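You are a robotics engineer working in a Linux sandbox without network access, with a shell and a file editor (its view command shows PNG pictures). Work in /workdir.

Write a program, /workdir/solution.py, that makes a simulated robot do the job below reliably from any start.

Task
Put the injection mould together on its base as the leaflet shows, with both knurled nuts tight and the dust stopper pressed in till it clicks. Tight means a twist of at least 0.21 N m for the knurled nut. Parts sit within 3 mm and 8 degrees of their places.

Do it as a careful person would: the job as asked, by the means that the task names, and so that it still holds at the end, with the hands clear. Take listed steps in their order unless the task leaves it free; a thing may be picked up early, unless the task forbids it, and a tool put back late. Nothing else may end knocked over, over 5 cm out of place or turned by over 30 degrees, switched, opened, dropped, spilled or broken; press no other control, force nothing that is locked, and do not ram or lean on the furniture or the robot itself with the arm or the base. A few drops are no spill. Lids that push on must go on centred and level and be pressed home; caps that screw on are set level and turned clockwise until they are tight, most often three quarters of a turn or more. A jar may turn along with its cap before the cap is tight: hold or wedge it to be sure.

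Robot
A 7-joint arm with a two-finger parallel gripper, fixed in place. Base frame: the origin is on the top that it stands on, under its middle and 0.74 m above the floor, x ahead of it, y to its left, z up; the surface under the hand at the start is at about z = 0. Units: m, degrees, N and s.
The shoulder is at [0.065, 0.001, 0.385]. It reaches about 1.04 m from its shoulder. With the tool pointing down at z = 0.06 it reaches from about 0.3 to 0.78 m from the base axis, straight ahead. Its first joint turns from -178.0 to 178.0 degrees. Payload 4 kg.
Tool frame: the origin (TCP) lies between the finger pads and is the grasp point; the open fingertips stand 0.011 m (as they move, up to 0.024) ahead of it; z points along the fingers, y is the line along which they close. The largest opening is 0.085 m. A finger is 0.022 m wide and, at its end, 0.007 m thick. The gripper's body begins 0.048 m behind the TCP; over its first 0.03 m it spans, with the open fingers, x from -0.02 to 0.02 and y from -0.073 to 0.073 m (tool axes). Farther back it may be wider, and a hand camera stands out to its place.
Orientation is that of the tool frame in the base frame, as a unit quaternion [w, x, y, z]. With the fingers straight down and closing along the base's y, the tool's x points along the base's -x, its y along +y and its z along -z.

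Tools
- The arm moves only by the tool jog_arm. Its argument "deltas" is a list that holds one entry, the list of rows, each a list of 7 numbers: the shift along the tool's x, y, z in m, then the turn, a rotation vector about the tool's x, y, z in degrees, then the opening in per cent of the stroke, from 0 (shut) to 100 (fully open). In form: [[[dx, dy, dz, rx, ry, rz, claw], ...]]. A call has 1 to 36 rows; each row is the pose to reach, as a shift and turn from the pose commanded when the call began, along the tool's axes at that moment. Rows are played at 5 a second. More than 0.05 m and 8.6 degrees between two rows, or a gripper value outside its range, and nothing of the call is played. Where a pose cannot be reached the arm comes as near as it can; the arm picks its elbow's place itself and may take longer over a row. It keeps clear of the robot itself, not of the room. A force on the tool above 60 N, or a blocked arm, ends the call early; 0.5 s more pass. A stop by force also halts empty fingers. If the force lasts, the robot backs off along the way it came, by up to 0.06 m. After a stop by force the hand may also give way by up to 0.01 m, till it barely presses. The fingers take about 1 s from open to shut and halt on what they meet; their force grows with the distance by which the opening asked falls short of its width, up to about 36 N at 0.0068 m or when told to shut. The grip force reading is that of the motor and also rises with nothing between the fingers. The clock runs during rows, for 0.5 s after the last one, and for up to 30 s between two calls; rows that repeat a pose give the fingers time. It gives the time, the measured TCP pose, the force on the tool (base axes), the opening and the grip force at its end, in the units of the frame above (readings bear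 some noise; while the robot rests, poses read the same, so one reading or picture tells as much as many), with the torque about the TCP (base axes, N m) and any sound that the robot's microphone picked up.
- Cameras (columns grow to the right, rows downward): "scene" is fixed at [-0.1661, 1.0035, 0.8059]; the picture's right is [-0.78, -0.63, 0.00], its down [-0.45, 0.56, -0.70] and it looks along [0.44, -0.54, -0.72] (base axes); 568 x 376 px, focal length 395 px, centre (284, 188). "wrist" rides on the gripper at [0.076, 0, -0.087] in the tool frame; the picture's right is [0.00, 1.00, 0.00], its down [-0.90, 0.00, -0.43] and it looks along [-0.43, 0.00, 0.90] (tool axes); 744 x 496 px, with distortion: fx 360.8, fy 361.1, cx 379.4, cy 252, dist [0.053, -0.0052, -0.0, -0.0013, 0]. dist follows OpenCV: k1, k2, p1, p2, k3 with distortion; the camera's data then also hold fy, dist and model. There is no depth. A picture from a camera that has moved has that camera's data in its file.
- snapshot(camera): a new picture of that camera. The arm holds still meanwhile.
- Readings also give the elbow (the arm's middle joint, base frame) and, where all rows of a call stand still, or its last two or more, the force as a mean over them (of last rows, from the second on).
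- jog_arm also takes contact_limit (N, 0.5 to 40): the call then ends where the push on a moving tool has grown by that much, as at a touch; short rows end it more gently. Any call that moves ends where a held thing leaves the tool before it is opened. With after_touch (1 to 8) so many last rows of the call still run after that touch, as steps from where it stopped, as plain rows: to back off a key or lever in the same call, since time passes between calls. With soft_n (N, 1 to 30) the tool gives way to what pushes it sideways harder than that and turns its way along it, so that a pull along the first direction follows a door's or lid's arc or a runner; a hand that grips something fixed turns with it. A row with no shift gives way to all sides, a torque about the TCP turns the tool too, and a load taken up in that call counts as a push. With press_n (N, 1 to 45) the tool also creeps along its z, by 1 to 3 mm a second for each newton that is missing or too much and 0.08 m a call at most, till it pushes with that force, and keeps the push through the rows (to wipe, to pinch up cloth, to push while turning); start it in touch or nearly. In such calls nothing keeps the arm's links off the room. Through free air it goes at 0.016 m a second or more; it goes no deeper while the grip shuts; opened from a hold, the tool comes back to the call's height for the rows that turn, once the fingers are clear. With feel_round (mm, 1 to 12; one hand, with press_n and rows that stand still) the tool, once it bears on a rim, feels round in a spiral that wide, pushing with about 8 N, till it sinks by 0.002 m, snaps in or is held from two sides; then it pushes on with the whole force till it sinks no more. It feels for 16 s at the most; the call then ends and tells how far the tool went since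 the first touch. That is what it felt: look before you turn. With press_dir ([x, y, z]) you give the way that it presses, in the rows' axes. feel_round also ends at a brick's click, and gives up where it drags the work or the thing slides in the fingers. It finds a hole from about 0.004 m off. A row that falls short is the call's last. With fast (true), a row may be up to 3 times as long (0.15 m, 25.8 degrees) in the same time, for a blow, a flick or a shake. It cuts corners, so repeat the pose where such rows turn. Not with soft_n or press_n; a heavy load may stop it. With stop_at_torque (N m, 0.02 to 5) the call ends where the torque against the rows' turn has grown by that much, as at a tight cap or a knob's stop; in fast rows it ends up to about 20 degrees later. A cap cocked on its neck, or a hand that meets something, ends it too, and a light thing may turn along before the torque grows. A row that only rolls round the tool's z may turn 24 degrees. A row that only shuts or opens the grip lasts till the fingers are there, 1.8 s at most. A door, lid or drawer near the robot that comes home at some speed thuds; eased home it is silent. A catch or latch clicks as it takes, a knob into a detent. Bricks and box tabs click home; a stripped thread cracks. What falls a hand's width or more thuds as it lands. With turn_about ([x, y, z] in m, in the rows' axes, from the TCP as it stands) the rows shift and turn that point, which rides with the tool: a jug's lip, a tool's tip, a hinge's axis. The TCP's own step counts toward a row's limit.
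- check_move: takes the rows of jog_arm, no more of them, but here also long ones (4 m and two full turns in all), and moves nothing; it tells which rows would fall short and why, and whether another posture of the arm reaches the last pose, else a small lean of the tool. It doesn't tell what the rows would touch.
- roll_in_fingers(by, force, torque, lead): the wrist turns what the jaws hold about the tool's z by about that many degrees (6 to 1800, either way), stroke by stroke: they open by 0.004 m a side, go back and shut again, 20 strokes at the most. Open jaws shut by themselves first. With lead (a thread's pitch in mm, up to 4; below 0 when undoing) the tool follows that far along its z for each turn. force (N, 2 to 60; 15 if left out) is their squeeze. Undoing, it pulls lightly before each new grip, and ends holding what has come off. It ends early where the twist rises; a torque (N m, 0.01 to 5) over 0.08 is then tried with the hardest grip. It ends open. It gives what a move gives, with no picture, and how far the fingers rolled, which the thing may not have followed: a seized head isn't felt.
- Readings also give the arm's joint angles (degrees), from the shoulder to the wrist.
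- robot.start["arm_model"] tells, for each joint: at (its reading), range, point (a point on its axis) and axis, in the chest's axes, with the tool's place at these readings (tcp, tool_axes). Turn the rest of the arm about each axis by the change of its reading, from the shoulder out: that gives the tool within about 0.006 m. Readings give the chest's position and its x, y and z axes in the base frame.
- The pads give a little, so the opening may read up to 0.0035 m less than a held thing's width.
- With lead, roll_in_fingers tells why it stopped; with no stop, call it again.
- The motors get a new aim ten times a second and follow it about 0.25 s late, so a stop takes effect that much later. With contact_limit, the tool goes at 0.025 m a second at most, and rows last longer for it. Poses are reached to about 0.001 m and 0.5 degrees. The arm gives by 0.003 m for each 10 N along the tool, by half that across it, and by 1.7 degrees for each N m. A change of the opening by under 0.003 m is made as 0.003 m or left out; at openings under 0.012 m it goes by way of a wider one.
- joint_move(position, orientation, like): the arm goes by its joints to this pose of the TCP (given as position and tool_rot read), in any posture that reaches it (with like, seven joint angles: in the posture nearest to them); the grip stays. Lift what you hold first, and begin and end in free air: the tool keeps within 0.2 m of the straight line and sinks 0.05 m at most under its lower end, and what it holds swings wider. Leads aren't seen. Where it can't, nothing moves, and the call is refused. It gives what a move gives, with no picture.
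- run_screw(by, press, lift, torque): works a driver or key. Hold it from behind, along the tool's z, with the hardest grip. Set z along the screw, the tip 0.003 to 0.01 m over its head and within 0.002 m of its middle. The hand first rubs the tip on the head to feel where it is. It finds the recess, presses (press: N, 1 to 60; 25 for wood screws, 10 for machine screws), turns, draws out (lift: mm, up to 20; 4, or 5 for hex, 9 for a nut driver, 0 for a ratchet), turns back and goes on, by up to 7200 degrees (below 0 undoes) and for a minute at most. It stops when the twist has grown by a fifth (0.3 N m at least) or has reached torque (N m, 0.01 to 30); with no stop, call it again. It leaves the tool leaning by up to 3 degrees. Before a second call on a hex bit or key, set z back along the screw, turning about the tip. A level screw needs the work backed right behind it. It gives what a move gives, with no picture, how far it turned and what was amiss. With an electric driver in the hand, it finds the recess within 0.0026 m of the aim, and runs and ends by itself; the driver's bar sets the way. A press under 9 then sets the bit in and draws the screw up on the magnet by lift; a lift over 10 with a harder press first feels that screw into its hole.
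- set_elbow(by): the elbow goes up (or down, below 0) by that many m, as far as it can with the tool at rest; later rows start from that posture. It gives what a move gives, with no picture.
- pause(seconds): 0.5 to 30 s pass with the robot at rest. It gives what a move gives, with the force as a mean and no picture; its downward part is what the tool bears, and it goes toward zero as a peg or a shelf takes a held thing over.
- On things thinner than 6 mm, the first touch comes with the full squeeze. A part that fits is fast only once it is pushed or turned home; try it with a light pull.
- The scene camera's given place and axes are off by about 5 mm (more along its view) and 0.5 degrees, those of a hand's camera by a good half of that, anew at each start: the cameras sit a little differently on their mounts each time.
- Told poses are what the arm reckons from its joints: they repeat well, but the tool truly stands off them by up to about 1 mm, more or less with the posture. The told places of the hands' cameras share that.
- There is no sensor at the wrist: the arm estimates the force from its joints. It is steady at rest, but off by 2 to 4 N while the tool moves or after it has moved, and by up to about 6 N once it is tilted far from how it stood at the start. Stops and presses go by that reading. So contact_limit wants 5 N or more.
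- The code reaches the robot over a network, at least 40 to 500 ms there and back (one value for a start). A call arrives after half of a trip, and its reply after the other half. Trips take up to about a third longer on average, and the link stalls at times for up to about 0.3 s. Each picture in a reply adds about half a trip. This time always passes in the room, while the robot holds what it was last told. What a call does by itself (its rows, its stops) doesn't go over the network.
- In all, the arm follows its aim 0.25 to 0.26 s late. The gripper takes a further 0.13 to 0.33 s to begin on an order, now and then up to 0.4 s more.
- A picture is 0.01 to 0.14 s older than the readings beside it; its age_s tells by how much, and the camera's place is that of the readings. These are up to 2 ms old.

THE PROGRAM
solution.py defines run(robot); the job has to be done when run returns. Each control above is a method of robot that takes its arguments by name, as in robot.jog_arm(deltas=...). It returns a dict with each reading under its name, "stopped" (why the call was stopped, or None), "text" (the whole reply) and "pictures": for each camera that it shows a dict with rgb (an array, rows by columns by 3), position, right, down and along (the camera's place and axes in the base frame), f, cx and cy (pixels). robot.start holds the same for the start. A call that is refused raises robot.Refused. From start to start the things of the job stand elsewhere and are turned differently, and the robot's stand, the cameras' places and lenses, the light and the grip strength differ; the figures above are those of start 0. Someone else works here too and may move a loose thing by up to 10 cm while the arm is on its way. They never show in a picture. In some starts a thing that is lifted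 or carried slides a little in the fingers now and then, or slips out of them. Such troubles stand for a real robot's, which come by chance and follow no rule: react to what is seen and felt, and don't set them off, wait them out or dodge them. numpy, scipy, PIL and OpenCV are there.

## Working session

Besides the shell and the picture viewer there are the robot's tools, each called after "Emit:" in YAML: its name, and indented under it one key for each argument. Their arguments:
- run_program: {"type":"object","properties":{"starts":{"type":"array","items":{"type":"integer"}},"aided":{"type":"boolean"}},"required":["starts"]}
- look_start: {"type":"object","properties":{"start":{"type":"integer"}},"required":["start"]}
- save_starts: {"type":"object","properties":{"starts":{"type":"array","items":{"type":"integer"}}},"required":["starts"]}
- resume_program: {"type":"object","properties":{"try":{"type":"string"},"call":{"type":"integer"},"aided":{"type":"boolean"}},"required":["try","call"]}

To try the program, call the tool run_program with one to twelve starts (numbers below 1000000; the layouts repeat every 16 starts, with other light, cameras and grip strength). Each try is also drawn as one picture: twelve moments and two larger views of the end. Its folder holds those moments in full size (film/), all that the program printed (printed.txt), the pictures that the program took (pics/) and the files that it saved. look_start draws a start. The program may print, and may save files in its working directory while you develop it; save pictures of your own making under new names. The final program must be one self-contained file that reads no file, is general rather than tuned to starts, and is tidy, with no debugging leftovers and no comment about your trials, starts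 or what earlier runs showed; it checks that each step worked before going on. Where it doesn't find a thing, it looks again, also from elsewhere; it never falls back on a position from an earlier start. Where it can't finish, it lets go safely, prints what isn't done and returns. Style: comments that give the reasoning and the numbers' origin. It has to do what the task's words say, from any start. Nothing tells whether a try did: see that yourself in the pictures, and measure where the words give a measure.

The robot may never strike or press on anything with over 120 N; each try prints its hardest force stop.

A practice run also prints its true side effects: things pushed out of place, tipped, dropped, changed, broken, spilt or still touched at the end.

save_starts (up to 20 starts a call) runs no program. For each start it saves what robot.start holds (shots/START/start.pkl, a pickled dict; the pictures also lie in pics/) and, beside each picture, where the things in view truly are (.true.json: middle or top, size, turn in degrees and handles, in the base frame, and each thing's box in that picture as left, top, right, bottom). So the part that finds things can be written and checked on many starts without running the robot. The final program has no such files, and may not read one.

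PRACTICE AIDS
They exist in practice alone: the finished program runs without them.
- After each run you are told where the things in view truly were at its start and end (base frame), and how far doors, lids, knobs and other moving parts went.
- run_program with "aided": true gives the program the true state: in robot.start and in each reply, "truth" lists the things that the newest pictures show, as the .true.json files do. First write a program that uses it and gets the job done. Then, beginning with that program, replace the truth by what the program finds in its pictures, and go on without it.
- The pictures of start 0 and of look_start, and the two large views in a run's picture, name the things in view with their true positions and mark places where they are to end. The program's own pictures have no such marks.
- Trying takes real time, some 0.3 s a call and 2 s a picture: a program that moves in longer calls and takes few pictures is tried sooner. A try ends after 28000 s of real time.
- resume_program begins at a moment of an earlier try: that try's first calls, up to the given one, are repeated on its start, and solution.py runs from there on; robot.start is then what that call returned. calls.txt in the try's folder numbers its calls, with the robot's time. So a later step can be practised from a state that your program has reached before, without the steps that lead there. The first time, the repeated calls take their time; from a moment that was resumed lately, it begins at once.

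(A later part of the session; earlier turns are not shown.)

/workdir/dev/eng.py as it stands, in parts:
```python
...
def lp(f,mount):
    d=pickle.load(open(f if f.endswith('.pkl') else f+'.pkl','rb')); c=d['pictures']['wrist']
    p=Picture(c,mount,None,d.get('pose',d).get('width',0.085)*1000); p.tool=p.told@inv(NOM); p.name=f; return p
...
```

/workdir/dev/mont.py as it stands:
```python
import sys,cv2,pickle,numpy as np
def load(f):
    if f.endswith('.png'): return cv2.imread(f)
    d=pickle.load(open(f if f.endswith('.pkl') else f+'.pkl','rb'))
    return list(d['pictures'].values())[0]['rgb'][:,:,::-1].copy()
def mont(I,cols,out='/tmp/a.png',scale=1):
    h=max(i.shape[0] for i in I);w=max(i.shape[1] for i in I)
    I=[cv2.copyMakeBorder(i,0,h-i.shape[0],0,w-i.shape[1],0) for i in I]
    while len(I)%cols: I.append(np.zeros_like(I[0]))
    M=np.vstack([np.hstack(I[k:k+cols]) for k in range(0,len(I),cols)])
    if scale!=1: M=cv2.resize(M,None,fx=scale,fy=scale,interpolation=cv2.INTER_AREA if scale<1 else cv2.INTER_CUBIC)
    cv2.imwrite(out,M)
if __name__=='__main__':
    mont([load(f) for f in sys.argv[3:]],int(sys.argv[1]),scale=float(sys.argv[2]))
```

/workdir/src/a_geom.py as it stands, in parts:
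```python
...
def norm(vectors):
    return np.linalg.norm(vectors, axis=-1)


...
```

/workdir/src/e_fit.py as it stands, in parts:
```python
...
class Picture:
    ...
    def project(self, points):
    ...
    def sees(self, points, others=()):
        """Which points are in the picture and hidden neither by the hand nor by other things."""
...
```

Emit:
run_program:
  starts: [0,1,7,8,10,11,13,15]

```text
start 0: the program ran to its end; ended at 28 s after 22 calls; force stops 0; side effects: none; picture: runs/008_start0/film.png
truly, at the start (base frame, m): ejector plate middle [0.435, 0.539, 0.006], turned 32.0 degrees; retainer plate middle [0.129, 0.391, 0.005], turned 122.0 degrees; core plate middle [0.117, 0.577, 0.01], turned -98.0 degrees; cavity plate middle [0.259, 0.628, 0.009], turned 129.0 degrees; ejector pin middle [0.399, 0.372, 0.048], turned -107.0 degrees; ejector pin middle [0.387, 0.334, 0.048], turned -107.0 degrees; ejector pin middle [0.376, 0.296, 0.048], turned -107.0 degrees; ejector pin middle [0.364, 0.257, 0.048], turned -107.0 degrees; spacer block middle [0.237, 0.823, 0.026], turned -75.0 degrees; core insert middle [0.165, 0.28, 0.01], turned 136.0 degrees; spacer block middle [0.344, 0.835, 0.026], turned 131.0 degrees; return spring middle [0.409, 0.07, 0.015], turned 104.0 degrees; core insert middle [0.351, 0.077, 0.01], turned 54.0 degrees; sprue bush middle [0.387, 0.447, 0.017], turned 36.0 degrees; locating ring middle [0.001, 0.285, 0.006], turned -67.0 degrees; knurled nut middle [0.259, 0.252, 0.008], turned -126.0 degrees
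truly, at the end (base frame, m): ejector plate middle [0.435, 0.539, 0.006], turned 32.0 degrees; retainer plate middle [0.129, 0.391, 0.005], turned 122.0 degrees; core plate middle [0.117, 0.577, 0.01], turned -98.0 degrees; cavity plate middle [0.259, 0.628, 0.009], turned 129.0 degrees; ejector pin middle [0.399, 0.372, 0.048], turned -107.0 degrees; ejector pin middle [0.387, 0.334, 0.048], turned -107.0 degrees; ejector pin middle [0.376, 0.296, 0.048], turned -107.0 degrees; ejector pin middle [0.364, 0.257, 0.048], turned -107.0 degrees; spacer block middle [0.237, 0.823, 0.026], turned -75.0 degrees; core insert middle [0.165, 0.28, 0.01], turned 136.0 degrees; spacer block middle [0.344, 0.835, 0.026], turned 131.0 degrees; return spring middle [0.409, 0.07, 0.015], turned 104.0 degrees; core insert middle [0.351, 0.077, 0.01], turned 54.0 degrees; sprue bush middle [0.387, 0.447, 0.017], turned 36.0 degrees; locating ring middle [0.001, 0.285, 0.006], turned -67.0 degrees; knurled nut middle [0.259, 0.252, 0.008], turned -126.0 degrees

start 1: the program ran to its end; ended at 30 s after 22 calls; force stops 0; side effects: none; picture: runs/008_start1/film.png
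truly, at the start (base frame, m): ejector plate middle [0.257, 0.378, 0.006], turned -75.0 degrees; retainer plate middle [0.424, 0.373, 0.005], turned -18.0 degrees; core plate middle [0.38, 0.084, 0.01], turned 156.0 degrees; cavity plate middle [0.15, 0.472, 0.009], turned -88.0 degrees; ejector pin middle [0.593, 0.394, 0.048], turned 1.0 degrees; ejector pin middle [0.633, 0.394, 0.048], turned 1.0 degrees; ejector pin middle [0.673, 0.394, 0.048], turned 1.0 degrees; ejector pin middle [0.713, 0.395, 0.048], turned 1.0 degrees; spacer block middle [0.035, 0.431, 0.026], turned 43.0 degrees; return spring middle [0.578, 0.158, 0.015], turned 70.0 degrees; core insert middle [0.869, 0.114, 0.01], turned -28.0 degrees; spacer block middle [0.065, 0.258, 0.026], turned -133.0 degrees; return spring middle [0.51, 0.13, 0.015], turned -22.0 degrees; core insert middle [0.657, 0.154, 0.01], turned 91.0 degrees; sprue bush middle [0.64, 0.323, 0.017], turned 61.0 degrees; locating ring middle [0.628, 0.247, 0.006], turned -6.0 degrees
truly, at the end (base frame, m): ejector plate middle [0.257, 0.378, 0.006], turned -75.0 degrees; retainer plate middle [0.424, 0.373, 0.005], turned -18.0 degrees; core plate middle [0.38, 0.084, 0.01], turned 156.0 degrees; cavity plate middle [0.15, 0.472, 0.009], turned -88.0 degrees; ejector pin middle [0.593, 0.394, 0.048], turned 1.0 degrees; ejector pin middle [0.633, 0.394, 0.048], turned 1.0 degrees; ejector pin middle [0.673, 0.394, 0.048], turned 1.0 degrees; ejector pin middle [0.713, 0.395, 0.048], turned 1.0 degrees; spacer block middle [0.035, 0.431, 0.026], turned 43.0 degrees; return spring middle [0.578, 0.158, 0.015], turned 70.0 degrees; core insert middle [0.869, 0.114, 0.01], turned -28.0 degrees; spacer block middle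 [0.065, 0.258, 0.026], turned -133.0 degrees; return spring middle [0.51, 0.13, 0.015], turned -22.0 degrees; core insert middle [0.657, 0.154, 0.01], turned 91.0 degrees; sprue bush middle [0.64, 0.323, 0.017], turned 61.0 degrees; locating ring middle [0.628, 0.247, 0.006], turned -6.0 degrees

start 7: the program ran to its end; ended at 32 s after 22 calls; force stops 0; side effects: none; picture: runs/008_start7/film.png
truly, at the start (base frame, m): ejector plate middle [0.238, 0.339, 0.006], turned -66.0 degrees; retainer plate middle [0.428, 0.367, 0.005], turned -86.0 degrees; core plate middle [0.392, 0.026, 0.01], turned 155.0 degrees; cavity plate middle [0.238, 0.176, 0.009], turned -27.0 degrees; ejector pin middle [0.591, 0.306, 0.048], turned -3.0 degrees; ejector pin middle [0.631, 0.304, 0.048], turned -3.0 degrees; ejector pin middle [0.671, 0.302, 0.048], turned -3.0 degrees; ejector pin middle [0.711, 0.3, 0.048], turned -3.0 degrees; spacer block middle [0.136, 0.313, 0.026], turned 47.0 degrees; return spring middle [0.573, 0.412, 0.015], turned 112.0 degrees; core insert middle [0.883, 0.326, 0.01], turned -25.0 degrees; spacer block middle [0.021, 0.261, 0.026], turned 126.0 degrees; return spring middle [0.446, 0.265, 0.015], turned 142.0 degrees; core insert middle [0.529, 0.035, 0.01], turned 109.0 degrees; sprue bush middle [0.637, 0.413, 0.017], turned 67.0 degrees; locating ring middle [0.932, 0.139, 0.006], turned -8.0 degrees
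truly, at the end (base frame, m): ejector plate middle [0.238, 0.339, 0.006], turned -66.0 degrees; retainer plate middle [0.428, 0.367, 0.005], turned -86.0 degrees; core plate middle [0.392, 0.026, 0.01], turned 155.0 degrees; cavity plate middle [0.238, 0.176, 0.009], turned -27.0 degrees; ejector pin middle [0.591, 0.306, 0.048], turned -3.0 degrees; ejector pin middle [0.631, 0.304, 0.048], turned -3.0 degrees; ejector pin middle [0.671, 0.302, 0.048], turned -3.0 degrees; ejector pin middle [0.711, 0.3, 0.048], turned -3.0 degrees; spacer block middle [0.136, 0.313, 0.026], turned 47.0 degrees; return spring middle [0.573, 0.412, 0.015], turned 112.0 degrees; core insert middle [0.883, 0.326, 0.01], turned -25.0 degrees; spacer block middle [0.021, 0.261, 0.026], turned 126.0 degrees; return spring middle [0.446, 0.265, 0.015], turned 142.0 degrees; core insert middle [0.529, 0.035, 0.01], turned 109.0 degrees; sprue bush middle [0.637, 0.413, 0.017], turned 67.0 degrees; locating ring middle [0.932, 0.139, 0.006], turned -8.0 degrees

start 8: the program ran to its end; ended at 34 s after 22 calls; force stops 0; side effects: none; picture: runs/008_start8/film.png
truly, at the start (base frame, m): ejector plate middle [0.413, 0.161, 0.006], turned 11.0 degrees; retainer plate middle [0.521, 0.001, 0.005], turned 46.0 degrees; core plate middle [0.216, -0.158, 0.01], turned -57.0 degrees; cavity plate middle [0.266, 0.123, 0.009], turned -25.0 degrees; ejector pin middle [0.597, -0.08, 0.048], turned -20.0 degrees; ejector pin middle [0.634, -0.094, 0.048], turned -20.0 degrees; ejector pin middle [0.672, -0.107, 0.048], turned -20.0 degrees; ejector pin middle [0.71, -0.121, 0.048], turned -20.0 degrees; spacer block middle [0.157, 0.305, 0.026], turned 146.0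 degrees; return spring middle [0.587, 0.104, 0.015], turned 63.0 degrees; core insert middle [0.445, 0.061, 0.01], turned 160.0 degrees; spacer block middle [0.383, 0.373, 0.026], turned 58.0 degrees; return spring middle [0.62, -0.216, 0.015], turned -155.0 degrees; core insert middle [0.452, -0.371, 0.01], turned -12.0 degrees; sprue bush middle [0.589, -0.011, 0.017], turned 172.0 degrees; locating ring middle [0.45, -0.269, 0.006], turned 22.0 degrees
truly, at the end (base frame, m): ejector plate middle [0.413, 0.161, 0.006], turned 11.0 degrees; retainer plate middle [0.521, 0.001, 0.005], turned 46.0 degrees; cavity plate middle [0.266, 0.123, 0.009], turned -25.0 degrees; ejector pin middle [0.597, -0.08, 0.048], turned -20.0 degrees; ejector pin middle [0.634, -0.094, 0.048], turned -20.0 degrees; ejector pin middle [0.672, -0.107, 0.048], turned -20.0 degrees; ejector pin middle [0.71, -0.121, 0.048], turned -20.0 degrees; spacer block middle [0.157, 0.305, 0.026], turned 146.0 degrees; return spring middle [0.587, 0.104, 0.015], turned 63.0 degrees; core insert middle [0.445, 0.061, 0.01], turned 160.0 degrees; spacer block middle [0.383, 0.373, 0.026], turned 58.0 degrees; return spring middle [0.62, -0.216, 0.015], turned -155.0 degrees; core insert middle [0.452, -0.371, 0.01], turned -12.0 degrees; sprue bush middle [0.589, -0.011, 0.017], turned 172.0 degrees; locating ring middle [0.45, -0.269, 0.006], turned 22.0 degrees; knurled nut middle [0.711, -0.292, 0.008], turned 139.0 degrees

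start 10: the program ran to its end; ended at 11 s after 21 calls; force stops 0; side effects: none; picture: runs/008_start10/film.png
truly, at the start (base frame, m): ejector plate middle [0.157, 0.367, 0.006], turned 24.0 degrees; retainer plate middle [0.334, 0.337, 0.005], turned -126.0 degrees; core plate middle [0.165, 0.093, 0.01], turned 88.0 degrees; cavity plate middle [0.174, 0.237, 0.009], turned -2.0 degrees; ejector pin middle [0.468, 0.304, 0.048], turned 2.0 degrees; ejector pin middle [0.508, 0.305, 0.048], turned 2.0 degrees; ejector pin middle [0.548, 0.306, 0.048], turned 2.0 degrees; ejector pin middle [0.588, 0.307, 0.048], turned 2.0 degrees; spacer block middle [0.316, 0.045, 0.026], turned -17.0 degrees; return spring middle [0.713, 0.365, 0.015], turned -126.0 degrees; core insert middle [0.455, 0.043, 0.01], turned 89.0 degrees; return spring middle [0.434, 0.089, 0.015], turned -66.0 degrees; core insert middle [0.63, 0.149, 0.01], turned 62.0 degrees; sprue bush middle [0.834, 0.338, 0.017], turned -177.0 degrees; locating ring middle [0.765, 0.106, 0.006], turned -60.0 degrees; knurled nut middle [0.429, 0.388, 0.008], turned -25.0 degrees
truly, at the end (base frame, m): ejector plate middle [0.157, 0.367, 0.006], turned 24.0 degrees; retainer plate middle [0.334, 0.337, 0.005], turned -126.0 degrees; core plate middle [0.165, 0.093, 0.01], turned 88.0 degrees; cavity plate middle [0.174, 0.237, 0.009], turned -2.0 degrees; ejector pin middle [0.468, 0.304, 0.048], turned 2.0 degrees; ejector pin middle [0.508, 0.305, 0.048], turned 2.0 degrees; ejector pin middle [0.548, 0.306, 0.048], turned 2.0 degrees; ejector pin middle [0.588, 0.307, 0.048], turned 2.0 degrees; spacer block middle [0.316, 0.045, 0.026], turned -17.0 degrees;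 return spring middle [0.713, 0.365, 0.015], turned -126.0 degrees; core insert middle [0.455, 0.043, 0.01], turned 89.0 degrees; spacer block middle [0.024, 0.264, 0.026], turned -36.0 degrees; return spring middle [0.434, 0.089, 0.015], turned -66.0 degrees; core insert middle [0.63, 0.149, 0.01], turned 62.0 degrees; sprue bush middle [0.834, 0.338, 0.017], turned -177.0 degrees; locating ring middle [0.765, 0.106, 0.006], turned -60.0 degrees

start 11: the program ran to its end; ended at 13 s after 21 calls; force stops 0; side effects: none; picture: runs/008_start11/film.png
truly, at the start (base frame, m): ejector plate middle [0.22, 0.335, 0.006], turned 45.0 degrees; retainer plate middle [0.472, 0.242, 0.005], turned -8.0 degrees; core plate middle [0.347, -0.095, 0.01], turned 122.0 degrees; cavity plate middle [0.273, 0.188, 0.009], turned -12.0 degrees; ejector pin middle [0.626, 0.219, 0.048], turned -7.0 degrees; ejector pin middle [0.666, 0.214, 0.048], turned -7.0 degrees; ejector pin middle [0.705, 0.21, 0.048], turned -7.0 degrees; ejector pin middle [0.745, 0.205, 0.048], turned -7.0 degrees; spacer block middle [0.415, 0.378, 0.026], turned -60.0 degrees; return spring middle [0.387, 0.299, 0.015], turned 20.0 degrees; core insert middle [0.337, 0.289, 0.01], turned 77.0 degrees; spacer block middle [0.085, 0.29, 0.026], turned -159.0 degrees; return spring middle [0.76, 0.095, 0.015], turned 78.0 degrees; core insert middle [0.692, 0.298, 0.01], turned 12.0 degrees; sprue bush middle [0.575, 0.068, 0.012], turned 8.0 degrees; locating ring middle [0.857, 0.122, 0.006], turned 168.0 degrees
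truly, at the end (base frame, m): ejector plate middle [0.22, 0.335, 0.006], turned 45.0 degrees; retainer plate middle [0.472, 0.242, 0.005], turned -8.0 degrees; core plate middle [0.347, -0.095, 0.01], turned 122.0 degrees; cavity plate middle [0.273, 0.188, 0.009], turned -12.0 degrees; ejector pin middle [0.626, 0.219, 0.048], turned -7.0 degrees; ejector pin middle [0.666, 0.214, 0.048], turned -7.0 degrees; ejector pin middle [0.705, 0.21, 0.048], turned -7.0 degrees; ejector pin middle [0.745, 0.205, 0.048], turned -7.0 degrees; spacer block middle [0.415, 0.378, 0.026], turned -60.0 degrees; return spring middle [0.387, 0.299, 0.015], turned 20.0 degrees; core insert middle [0.337, 0.289, 0.01], turned 77.0 degrees; spacer block middle [0.085, 0.29, 0.026], turned -159.0 degrees; return spring middle [0.76, 0.095, 0.015], turned 78.0 degrees; core insert middle [0.692, 0.298, 0.01], turned 12.0 degrees; sprue bush middle [0.575, 0.068, 0.012], turned 8.0 degrees; locating ring middle [0.857, 0.122, 0.006], turned 168.0 degrees

start 13: the program ran to its end; ended at 29 s after 22 calls; force stops 0; side effects: none; picture: runs/008_start13/film.png
truly, at the start (base frame, m): ejector plate middle [0.285, 0.348, 0.006], turned 145.0 degrees; retainer plate middle [0.353, 0.114, 0.005], turned -5.0 degrees; core plate middle [0.188, 0.206, 0.01], turned -175.0 degrees; cavity plate middle [-0.041, 0.404, 0.009], turned 160.0 degrees; ejector pin middle [0.466, 0.39, 0.048], turned 0.0 degrees; ejector pin middle [0.506, 0.39, 0.048], turned 0.0 degrees; ejector pin middle [0.546, 0.39, 0.048], turned 0.0 degrees; ejector pin middle [0.586, 0.39, 0.048], turned 0.0 degrees; spacer block middle [0.116, 0.302, 0.026], turned 3.0 degrees; return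 spring middle [0.63, 0.331, 0.015], turned 49.0 degrees; core insert middle [0.756, 0.411, 0.01], turned -69.0 degrees; spacer block middle [0.177, 0.42, 0.026], turned 144.0 degrees; return spring middle [0.611, 0.453, 0.015], turned 161.0 degrees; core insert middle [0.548, 0.289, 0.01], turned 68.0 degrees; sprue bush middle [0.379, 0.443, 0.017], turned 135.0 degrees; locating ring middle [0.56, 0.111, 0.006], turned -151.0 degrees
truly, at the end (base frame, m): ejector plate middle [0.285, 0.348, 0.006], turned 145.0 degrees; retainer plate middle [0.353, 0.114, 0.005], turned -5.0 degrees; core plate middle [0.188, 0.206, 0.01], turned -175.0 degrees; cavity plate middle [-0.041, 0.404, 0.009], turned 160.0 degrees; ejector pin middle [0.466, 0.39, 0.048], turned 0.0 degrees; ejector pin middle [0.506, 0.39, 0.048], turned 0.0 degrees; ejector pin middle [0.546, 0.39, 0.048], turned 0.0 degrees; ejector pin middle [0.586, 0.39, 0.048], turned 0.0 degrees; spacer block middle [0.116, 0.302, 0.026], turned 3.0 degrees; return spring middle [0.63, 0.331, 0.015], turned 49.0 degrees; core insert middle [0.756, 0.411, 0.01], turned -69.0 degrees; spacer block middle [0.177, 0.42, 0.026], turned 144.0 degrees; return spring middle [0.611, 0.453, 0.015], turned 161.0 degrees; core insert middle [0.548, 0.289, 0.01], turned 68.0 degrees; sprue bush middle [0.379, 0.443, 0.017], turned 135.0 degrees; locating ring middle [0.56, 0.111, 0.006], turned -151.0 degrees

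start 15: the program ran to its end; ended at 26 s after 21 calls; force stops 0; side effects: none; picture: runs/008_start15/film.png
truly, at the start (base frame, m): ejector plate middle [0.359, 0.032, 0.006], turned 137.0 degrees; retainer plate middle [0.452, 0.094, 0.005], turned -53.0 degrees; core plate middle [0.264, -0.088, 0.01], turned -138.0 degrees; cavity plate middle [0.237, 0.237, 0.009], turned -117.0 degrees; ejector pin middle [0.559, -0.101, 0.048], turned -45.0 degrees; ejector pin middle [0.588, -0.129, 0.048], turned -45.0 degrees; ejector pin middle [0.616, -0.158, 0.048], turned -45.0 degrees; ejector pin middle [0.644, -0.186, 0.048], turned -45.0 degrees; spacer block middle [0.324, 0.185, 0.026], turned 0.0 degrees; return spring middle [0.622, -0.29, 0.015], turned -165.0 degrees; core insert middle [0.644, -0.347, 0.01], turned -175.0 degrees; spacer block middle [0.149, -0.179, 0.026], turned 177.0 degrees; return spring middle [0.299, -0.165, 0.015], turned -36.0 degrees; core insert middle [0.77, -0.181, 0.01], turned -176.0 degrees; sprue bush middle [0.424, -0.262, 0.011], turned 114.0 degrees; locating ring middle [0.799, -0.335, 0.006], turned -134.0 degrees
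truly, at the end (base frame, m): ejector plate middle [0.359, 0.032, 0.006], turned 137.0 degrees; retainer plate middle [0.452, 0.094, 0.005], turned -53.0 degrees; core plate middle [0.264, -0.088, 0.01], turned -138.0 degrees; cavity plate middle [0.237, 0.237, 0.009], turned -117.0 degrees; ejector pin middle [0.559, -0.101, 0.048], turned -45.0 degrees; ejector pin middle [0.588, -0.129, 0.048], turned -45.0 degrees; ejector pin middle [0.616, -0.158, 0.048], turned -45.0 degrees; ejector pin middle [0.644, -0.186, 0.048], turned -45.0 degrees; spacer block middle [0.324, 0.185, 0.026], turned 0.0 degrees; return spring middle [0.622, -0.29, 0.015], turned -165.0 degrees; core insert middle [0.644, -0.347, 0.01], turned -175.0 degrees; spacer block middle [0.149, -0.179, 0.026], turned 177.0 degrees; return spring middle [0.299, -0.165, 0.015], turned -36.0 degrees; core insert middle [0.77, -0.181, 0.01], turned -176.0 degrees; sprue bush middle [0.424, -0.262, 0.011], turned 114.0 degrees; locating ring middle [0.799, -0.335, 0.006], turned -134.0 degrees
```

```bash
cd /workdir/runs; grep -v -e chest -e tool_rot -e width -e grasp_f -e wrist_t -e elbow: -e ft_f 008_start10/log.txt | cut -c1-330 | head -14; cat 008_start10/calls.txt | head -5; for s in 0 1 7 8 11 13 15; do echo $s; grep -v '^t ' 008_start$s/log.txt | grep -i -e stop -e reach | cut -c1-200 | head -2; done
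cat > /tmp/c.py <<'E'
exec(open('/workdir/dev/eng.py').read())
I=[]
for s,P in ((11,(575,68,12)),(15,(424,-262,11)),(8,(450,-269,6)),(13,(740,380,10)),(10,(165,93,10)),(0,(141,50,10)),(15,(149,-179,26)),(7,(21,261,26))):
    best=[]
    for k in range(10):
        p=lp(f'008_start{s}/s{k}',None); Q=np.array(P,float)+np.array([[0,0,0],[25,0,0],[-25,0,0],[0,25,0],[0,-25,0]])
        best.append((p.sees(Q).sum()*1000-norm(p.eye-P),k,p))
    p=max(best)[2]; u=p.project(np.array(P,float)); h=70; z=370/(2*h)
    I.append(cv2.warpAffine((255*(p.rgb[:,:,::-1]/255)**.75).astype('u1'),np.array([[z,0,185-z*u[0]],[0,z,185-z*u[1]]]),(370,370),flags=cv2.INTER_CUBIC))
mont(I,4)
E
python3 /tmp/c.py
```

```text
[0.3585 0.2087 0.    ] 34.95468590692572
t 1.1 p [ 0.5207 -0.014   0.3601] err mm [0.  0.3 0.1] deg [0. 0. 0.] F [1.8, -1.2, 0.0] w 0.0851 0.1 q [-38.9, 37.6, -65.7, 84.7, 34.5, 79.9, 151.7] 
time: 3.4
position: [0.4608, -0.0975, 0.3417]
joint angles: [-51.5, 75.5, -123.1, 100.0, 71.5, 117.3, 175.3]
out of reach, approached as far as the arm can: row 8 (row 8: joint 6, 7 at its end (1 is at the shoulder); short by 0.017 m and 9.0 degrees)
joints allow a turn about the tool's z of: [360.0, 0.0]
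t 3.4 p [ 0.4608 -0.0975  0.3417] err mm [130.6296  91.994   31.7   ] deg [ 13.41  -1.91 -92.27] F [0.6, -0.3, 1.2] w 0.0851 0.1 q [-51.5, 75.5, -123.1, 100.0, 71.5, 117.3, 175.3] 
time: 4.4
position: [0.4607, -0.096, 0.3416]
joint angles: [-51.3, 75.4, -123.0, 100.0, 71.4, 117.3, 175.5]
out of reach, approached as far as the arm can: row 1 (row 1: joint 6, 7 at its end (1 is at the shoulder); short by 0.006 m and 7.0 degrees)
joints allow a turn about the tool's z of: [360.0, 0.0]
t 4.4 p [ 0.4607 -0.096   0.3416] err mm [ 70.7001 -95.739   31.6   ] deg [  14.51    2.35 -126.64] F [0.2, -0.3, 1.0] w 0.0851 0.0 q [-51.3, 75.4, -123.0, 100.0, 71.4, 117.3, 175.5] 
1 1.1 s jog_arm
2 3.4 s jog_arm
3 3.6 s snapshot
4 4.4 s jog_arm
5 4.5 s snapshot
0
1
7
8
11
out of reach, approached as far as the arm can: row 8 (row 8: joint 6, 7 at its end (1 is at the shoulder); short by 0.014 m and 7.0 degrees)
out of reach, approached as far as the arm can: row 1 (row 1: joint 6, 7 at its end (1 is at the shoulder); short by 0.006 m and 7.0 degrees)
13
15
```

View /tmp/a.png

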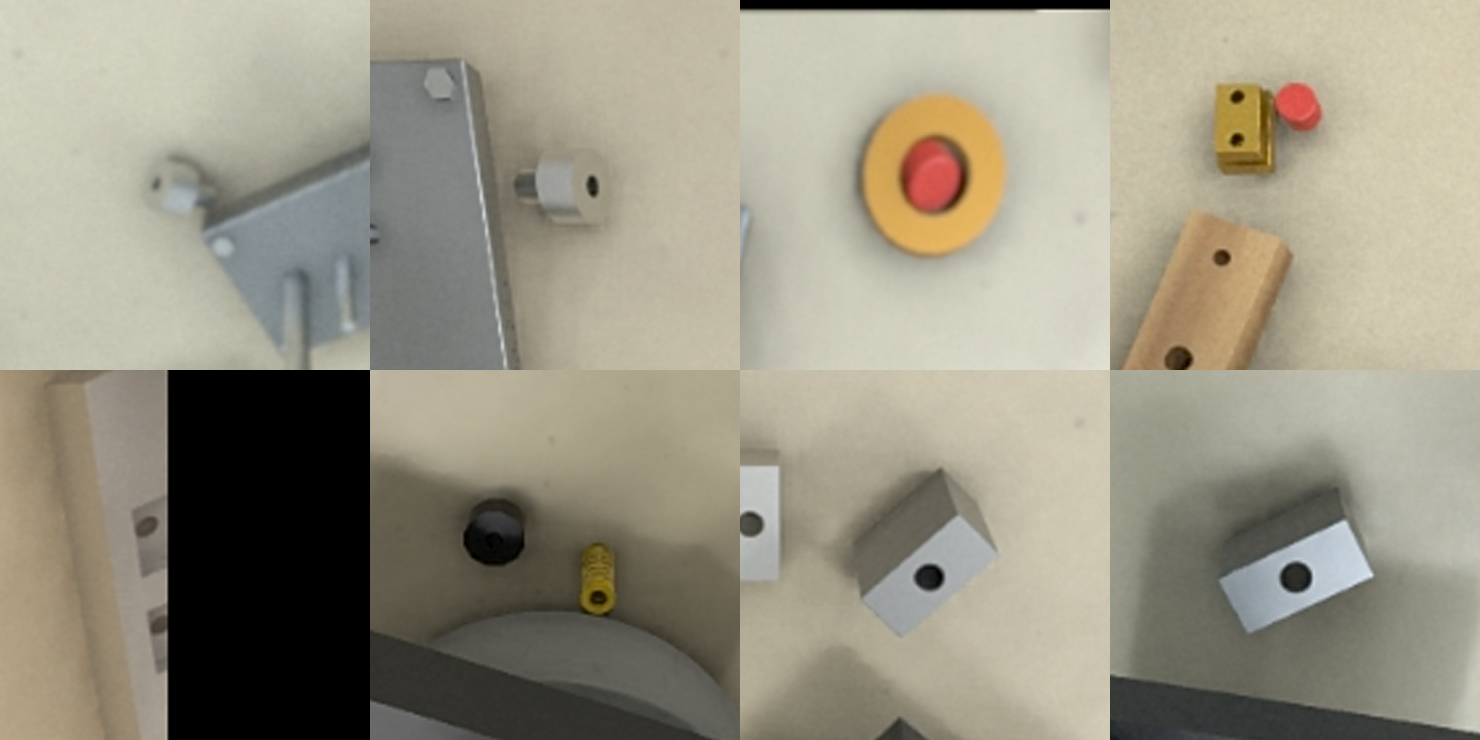

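```bash
cd /workdir; ls; ls src dev runs; wc -l src/* dev/*.py; cat src/a_geom.py src/b_shape.py
```

```text
dev
pics
runs
shots
solution.py
src
start0
dev:
cal0.pkl
cal9.pkl
crop.py
e1.py
e2.py
e3.py
e4.py
eng.py
lib0.py
mont.py
rect.py

runs:
002_start8
003_start0
004_start0
005_start6
005_start9
006_start9
008_start0
008_start1
008_start10
008_start11
008_start13
008_start15
008_start7
008_start8

src:
a_geom.py
b_shape.py
c_parts.py
d_hand.py
e_fit.py
   55 src/a_geom.py
   98 src/b_shape.py
   38 src/c_parts.py
   26 src/d_hand.py
  158 src/e_fit.py
   13 dev/crop.py
   15 dev/e1.py
   23 dev/e2.py
   14 dev/e3.py
   20 dev/e4.py
   20 dev/eng.py
   73 dev/lib0.py
   14 dev/mont.py
   11 dev/rect.py
  578 total
import itertools

import cv2
import numpy as np
from scipy.spatial.transform import Rotation

# ---------------------------------------------------------------------------------------------
# Frames. Lengths are in mm and angles in degrees; a pose is a 4 x 4 matrix.
# ---------------------------------------------------------------------------------------------
UP = np.array([0.0, 0.0, 1.0])


def frame(place=(0, 0, 0), axes=None):
    pose = np.eye(4)
    pose[:3, 3] = place
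    if axes is not None:
        pose[:3, :3] = axes
    return pose


def shift(x=0.0, y=0.0, z=0.0):
    return frame((x, y, z))


def turn(x=0.0, y=0.0, z=0.0):
    """The turn by the rotation vector (x, y, z)."""
    return frame(axes=cv2.Rodrigues(np.radians([x, y, z], dtype=float))[0])


def turn_of(pose):
    return Rotation.from_matrix(pose[:3, :3]).as_rotvec(degrees=True)


def inv(pose):
    return frame(-pose[:3, :3].T @ pose[:3, 3], pose[:3, :3].T)


def apply(pose, points):
    return np.asarray(points, float) @ pose[:3, :3].T + pose[:3, 3]


def norm(vectors):
    return np.linalg.norm(vectors, axis=-1)


def yaw_of(pose):
    return np.degrees(np.arctan2(pose[1, 0], pose[0, 0]))


def angle(a, b):
    return np.degrees(np.arctan2(norm(np.cross(a, b)), np.dot(a, b)))


def wrap(degrees, period=360.0):
    return (degrees + period / 2) % period - period / 2


# ---------------------------------------------------------------------------------------------
# Shapes: boxes and cylinders that stand along their own z, with the edges that a camera sees.
# ---------------------------------------------------------------------------------------------
def box(length, width, z0, z1, x=0.0, y=0.0):
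    return (x, y, (z0 + z1) / 2, length / 2, width / 2, (z1 - z0) / 2, 0)


def rod(diameter, z0, z1, x=0.0, y=0.0):
    return (x, y, (z0 + z1) / 2, diameter / 2, diameter / 2, (z1 - z0) / 2, 1)


def line(a, b, step, weight=1.0):
    """Edge samples, one a row: place (3), direction (3), weight."""
    a, b = np.array(a, float), np.array(b, float)
    count = max(2, round(norm(b - a) / step))
    share = (np.arange(count)[:, None] + 0.5) / count
    return np.c_[a + share * (b - a), np.tile((b - a) / norm(b - a), (count, 1)), [weight] * count]


def circle(diameter, z, x=0.0, y=0.0, weight=1.0):
    phase = np.linspace(0, 2 * np.pi, int(np.clip(1.6 * diameter, 12, 48)), endpoint=False)
    c, s, level = np.cos(phase), np.sin(phase), np.zeros_like(phase)
    return np.c_[x + c * diameter / 2, y + s * diameter / 2, level + z, -s, c, level, level + weight]


def oblong(length, width, z, x=0.0, y=0.0, weight=1.0):
    corners = [(x + i * length / 2, y + j * width / 2, z) for i, j in ((1, 1), (-1, 1), (-1, -1), (1, -1))]
    step = np.clip((length + width) / 40, 2, 5)
    return np.vstack([line(corners[k - 1], corners[k], step, weight) for k in range(4)])


class Shape:
    """Solids (for hiding and for clearance) and marks, the rims of holes and pockets."""
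    FAINT = 0.3  # weight of side and foot edges: the metal sides mirror the table

    def __init__(self, solids, marks=()):
        self.solids = np.array(solids, float)
        edges = list(marks)
        for x, y, z, a, b, h, is_rod in solids:
            for level, weight in ((z + h, 1.0), (z - h, self.FAINT)):
                edges.append(circle(2 * a, level, x, y, weight) if is_rod
                             else oblong(2 * a, 2 * b, level, x, y, weight))
            if not is_rod:
                edges += [line((x + i, y + j, z - h), (x + i, y + j, z + h), 5, self.FAINT)
                          for i in (a, -a) for j in (b, -b)]
        self.edges = np.vstack(edges)
        self.low = (self.solids[:, :3] - self.solids[:, 3:6]).min(0)
        self.high = (self.solids[:, :3] + self.solids[:, 3:6]).max(0)
        self.middle = (self.low + self.high) / 2
        self.radius = norm(self.high - self.middle)

    def outline(self, eye):
        """The edge samples that can be seen from eye, with the flanks of the cylinders."""
        edges = [self.edges]
        for x, y, z, r, _, h, _ in self.solids[self.solids[:, 6] > 0]:
            distance = np.hypot(eye[0] - x, eye[1] - y)
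            if distance > 1.5 * r:
                for side in (1, -1):
                    phase = np.arctan2(eye[1] - y, eye[0] - x) + side * np.arccos(r / distance)
                    u, v = x + r * np.cos(phase), y + r * np.sin(phase)
                    edges.append(line((u, v, z - h), (u, v, z + h), np.clip(h / 5, 1.5, 3), 0.6))
        edges = np.vstack(edges)
        return edges[~self.hides(edges[:, :3], eye, -0.15)]

    def hides(self, points, eye, grow=0.0):
        """Which of the points lie behind or in a solid, seen from eye."""
        start = points[:, None] - self.solids[:, :3]
        way = (eye - points)[:, None] + 1e-9
        half = self.solids[:, 3:6] + grow
        one, two = (-half - start) / way, (half - start) / way
        enter, leave = np.minimum(one, two).max(2), np.maximum(one, two).min(2)
        square = (way[..., :2] ** 2).sum(2)
        nearest = -(start[..., :2] * way[..., :2]).sum(2) / square
        chord = nearest ** 2 - ((start[..., :2] ** 2).sum(2) - half[:, 0] ** 2) / square
        root, is_rod = np.sqrt(np.maximum(chord, 0)), self.solids[:, 6] > 0
        enter = np.where(is_rod, np.maximum(enter, nearest - root), enter)
        leave = np.where(is_rod, np.minimum(leave, nearest - root + 2 * root), leave)
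        return (np.maximum(enter, 0) < np.minimum(leave, 1)).any(1)

    def distance(self, points):
        """How far each point is from the nearest solid; below zero inside."""
        off = np.abs(points[:, None] - self.solids[:, :3])
        out = off - self.solids[:, 3:6]
        is_rod = self.solids[:, 6] > 0
        out[:, is_rod, 0] = norm(off[:, is_rod, :2]) - self.solids[is_rod, 3]
        out[:, is_rod, 1] = -1e3
        return (norm(np.maximum(out, 0)) + np.minimum(out.max(2), 0)).min(1)


class Thing:
    def __init__(self, kind, pose):
        self.kind, self.pose, self.shape = kind, pose, SHAPES[kind]

    @property
    def middle(self):
        return apply(self.pose, self.shape.middle)
```

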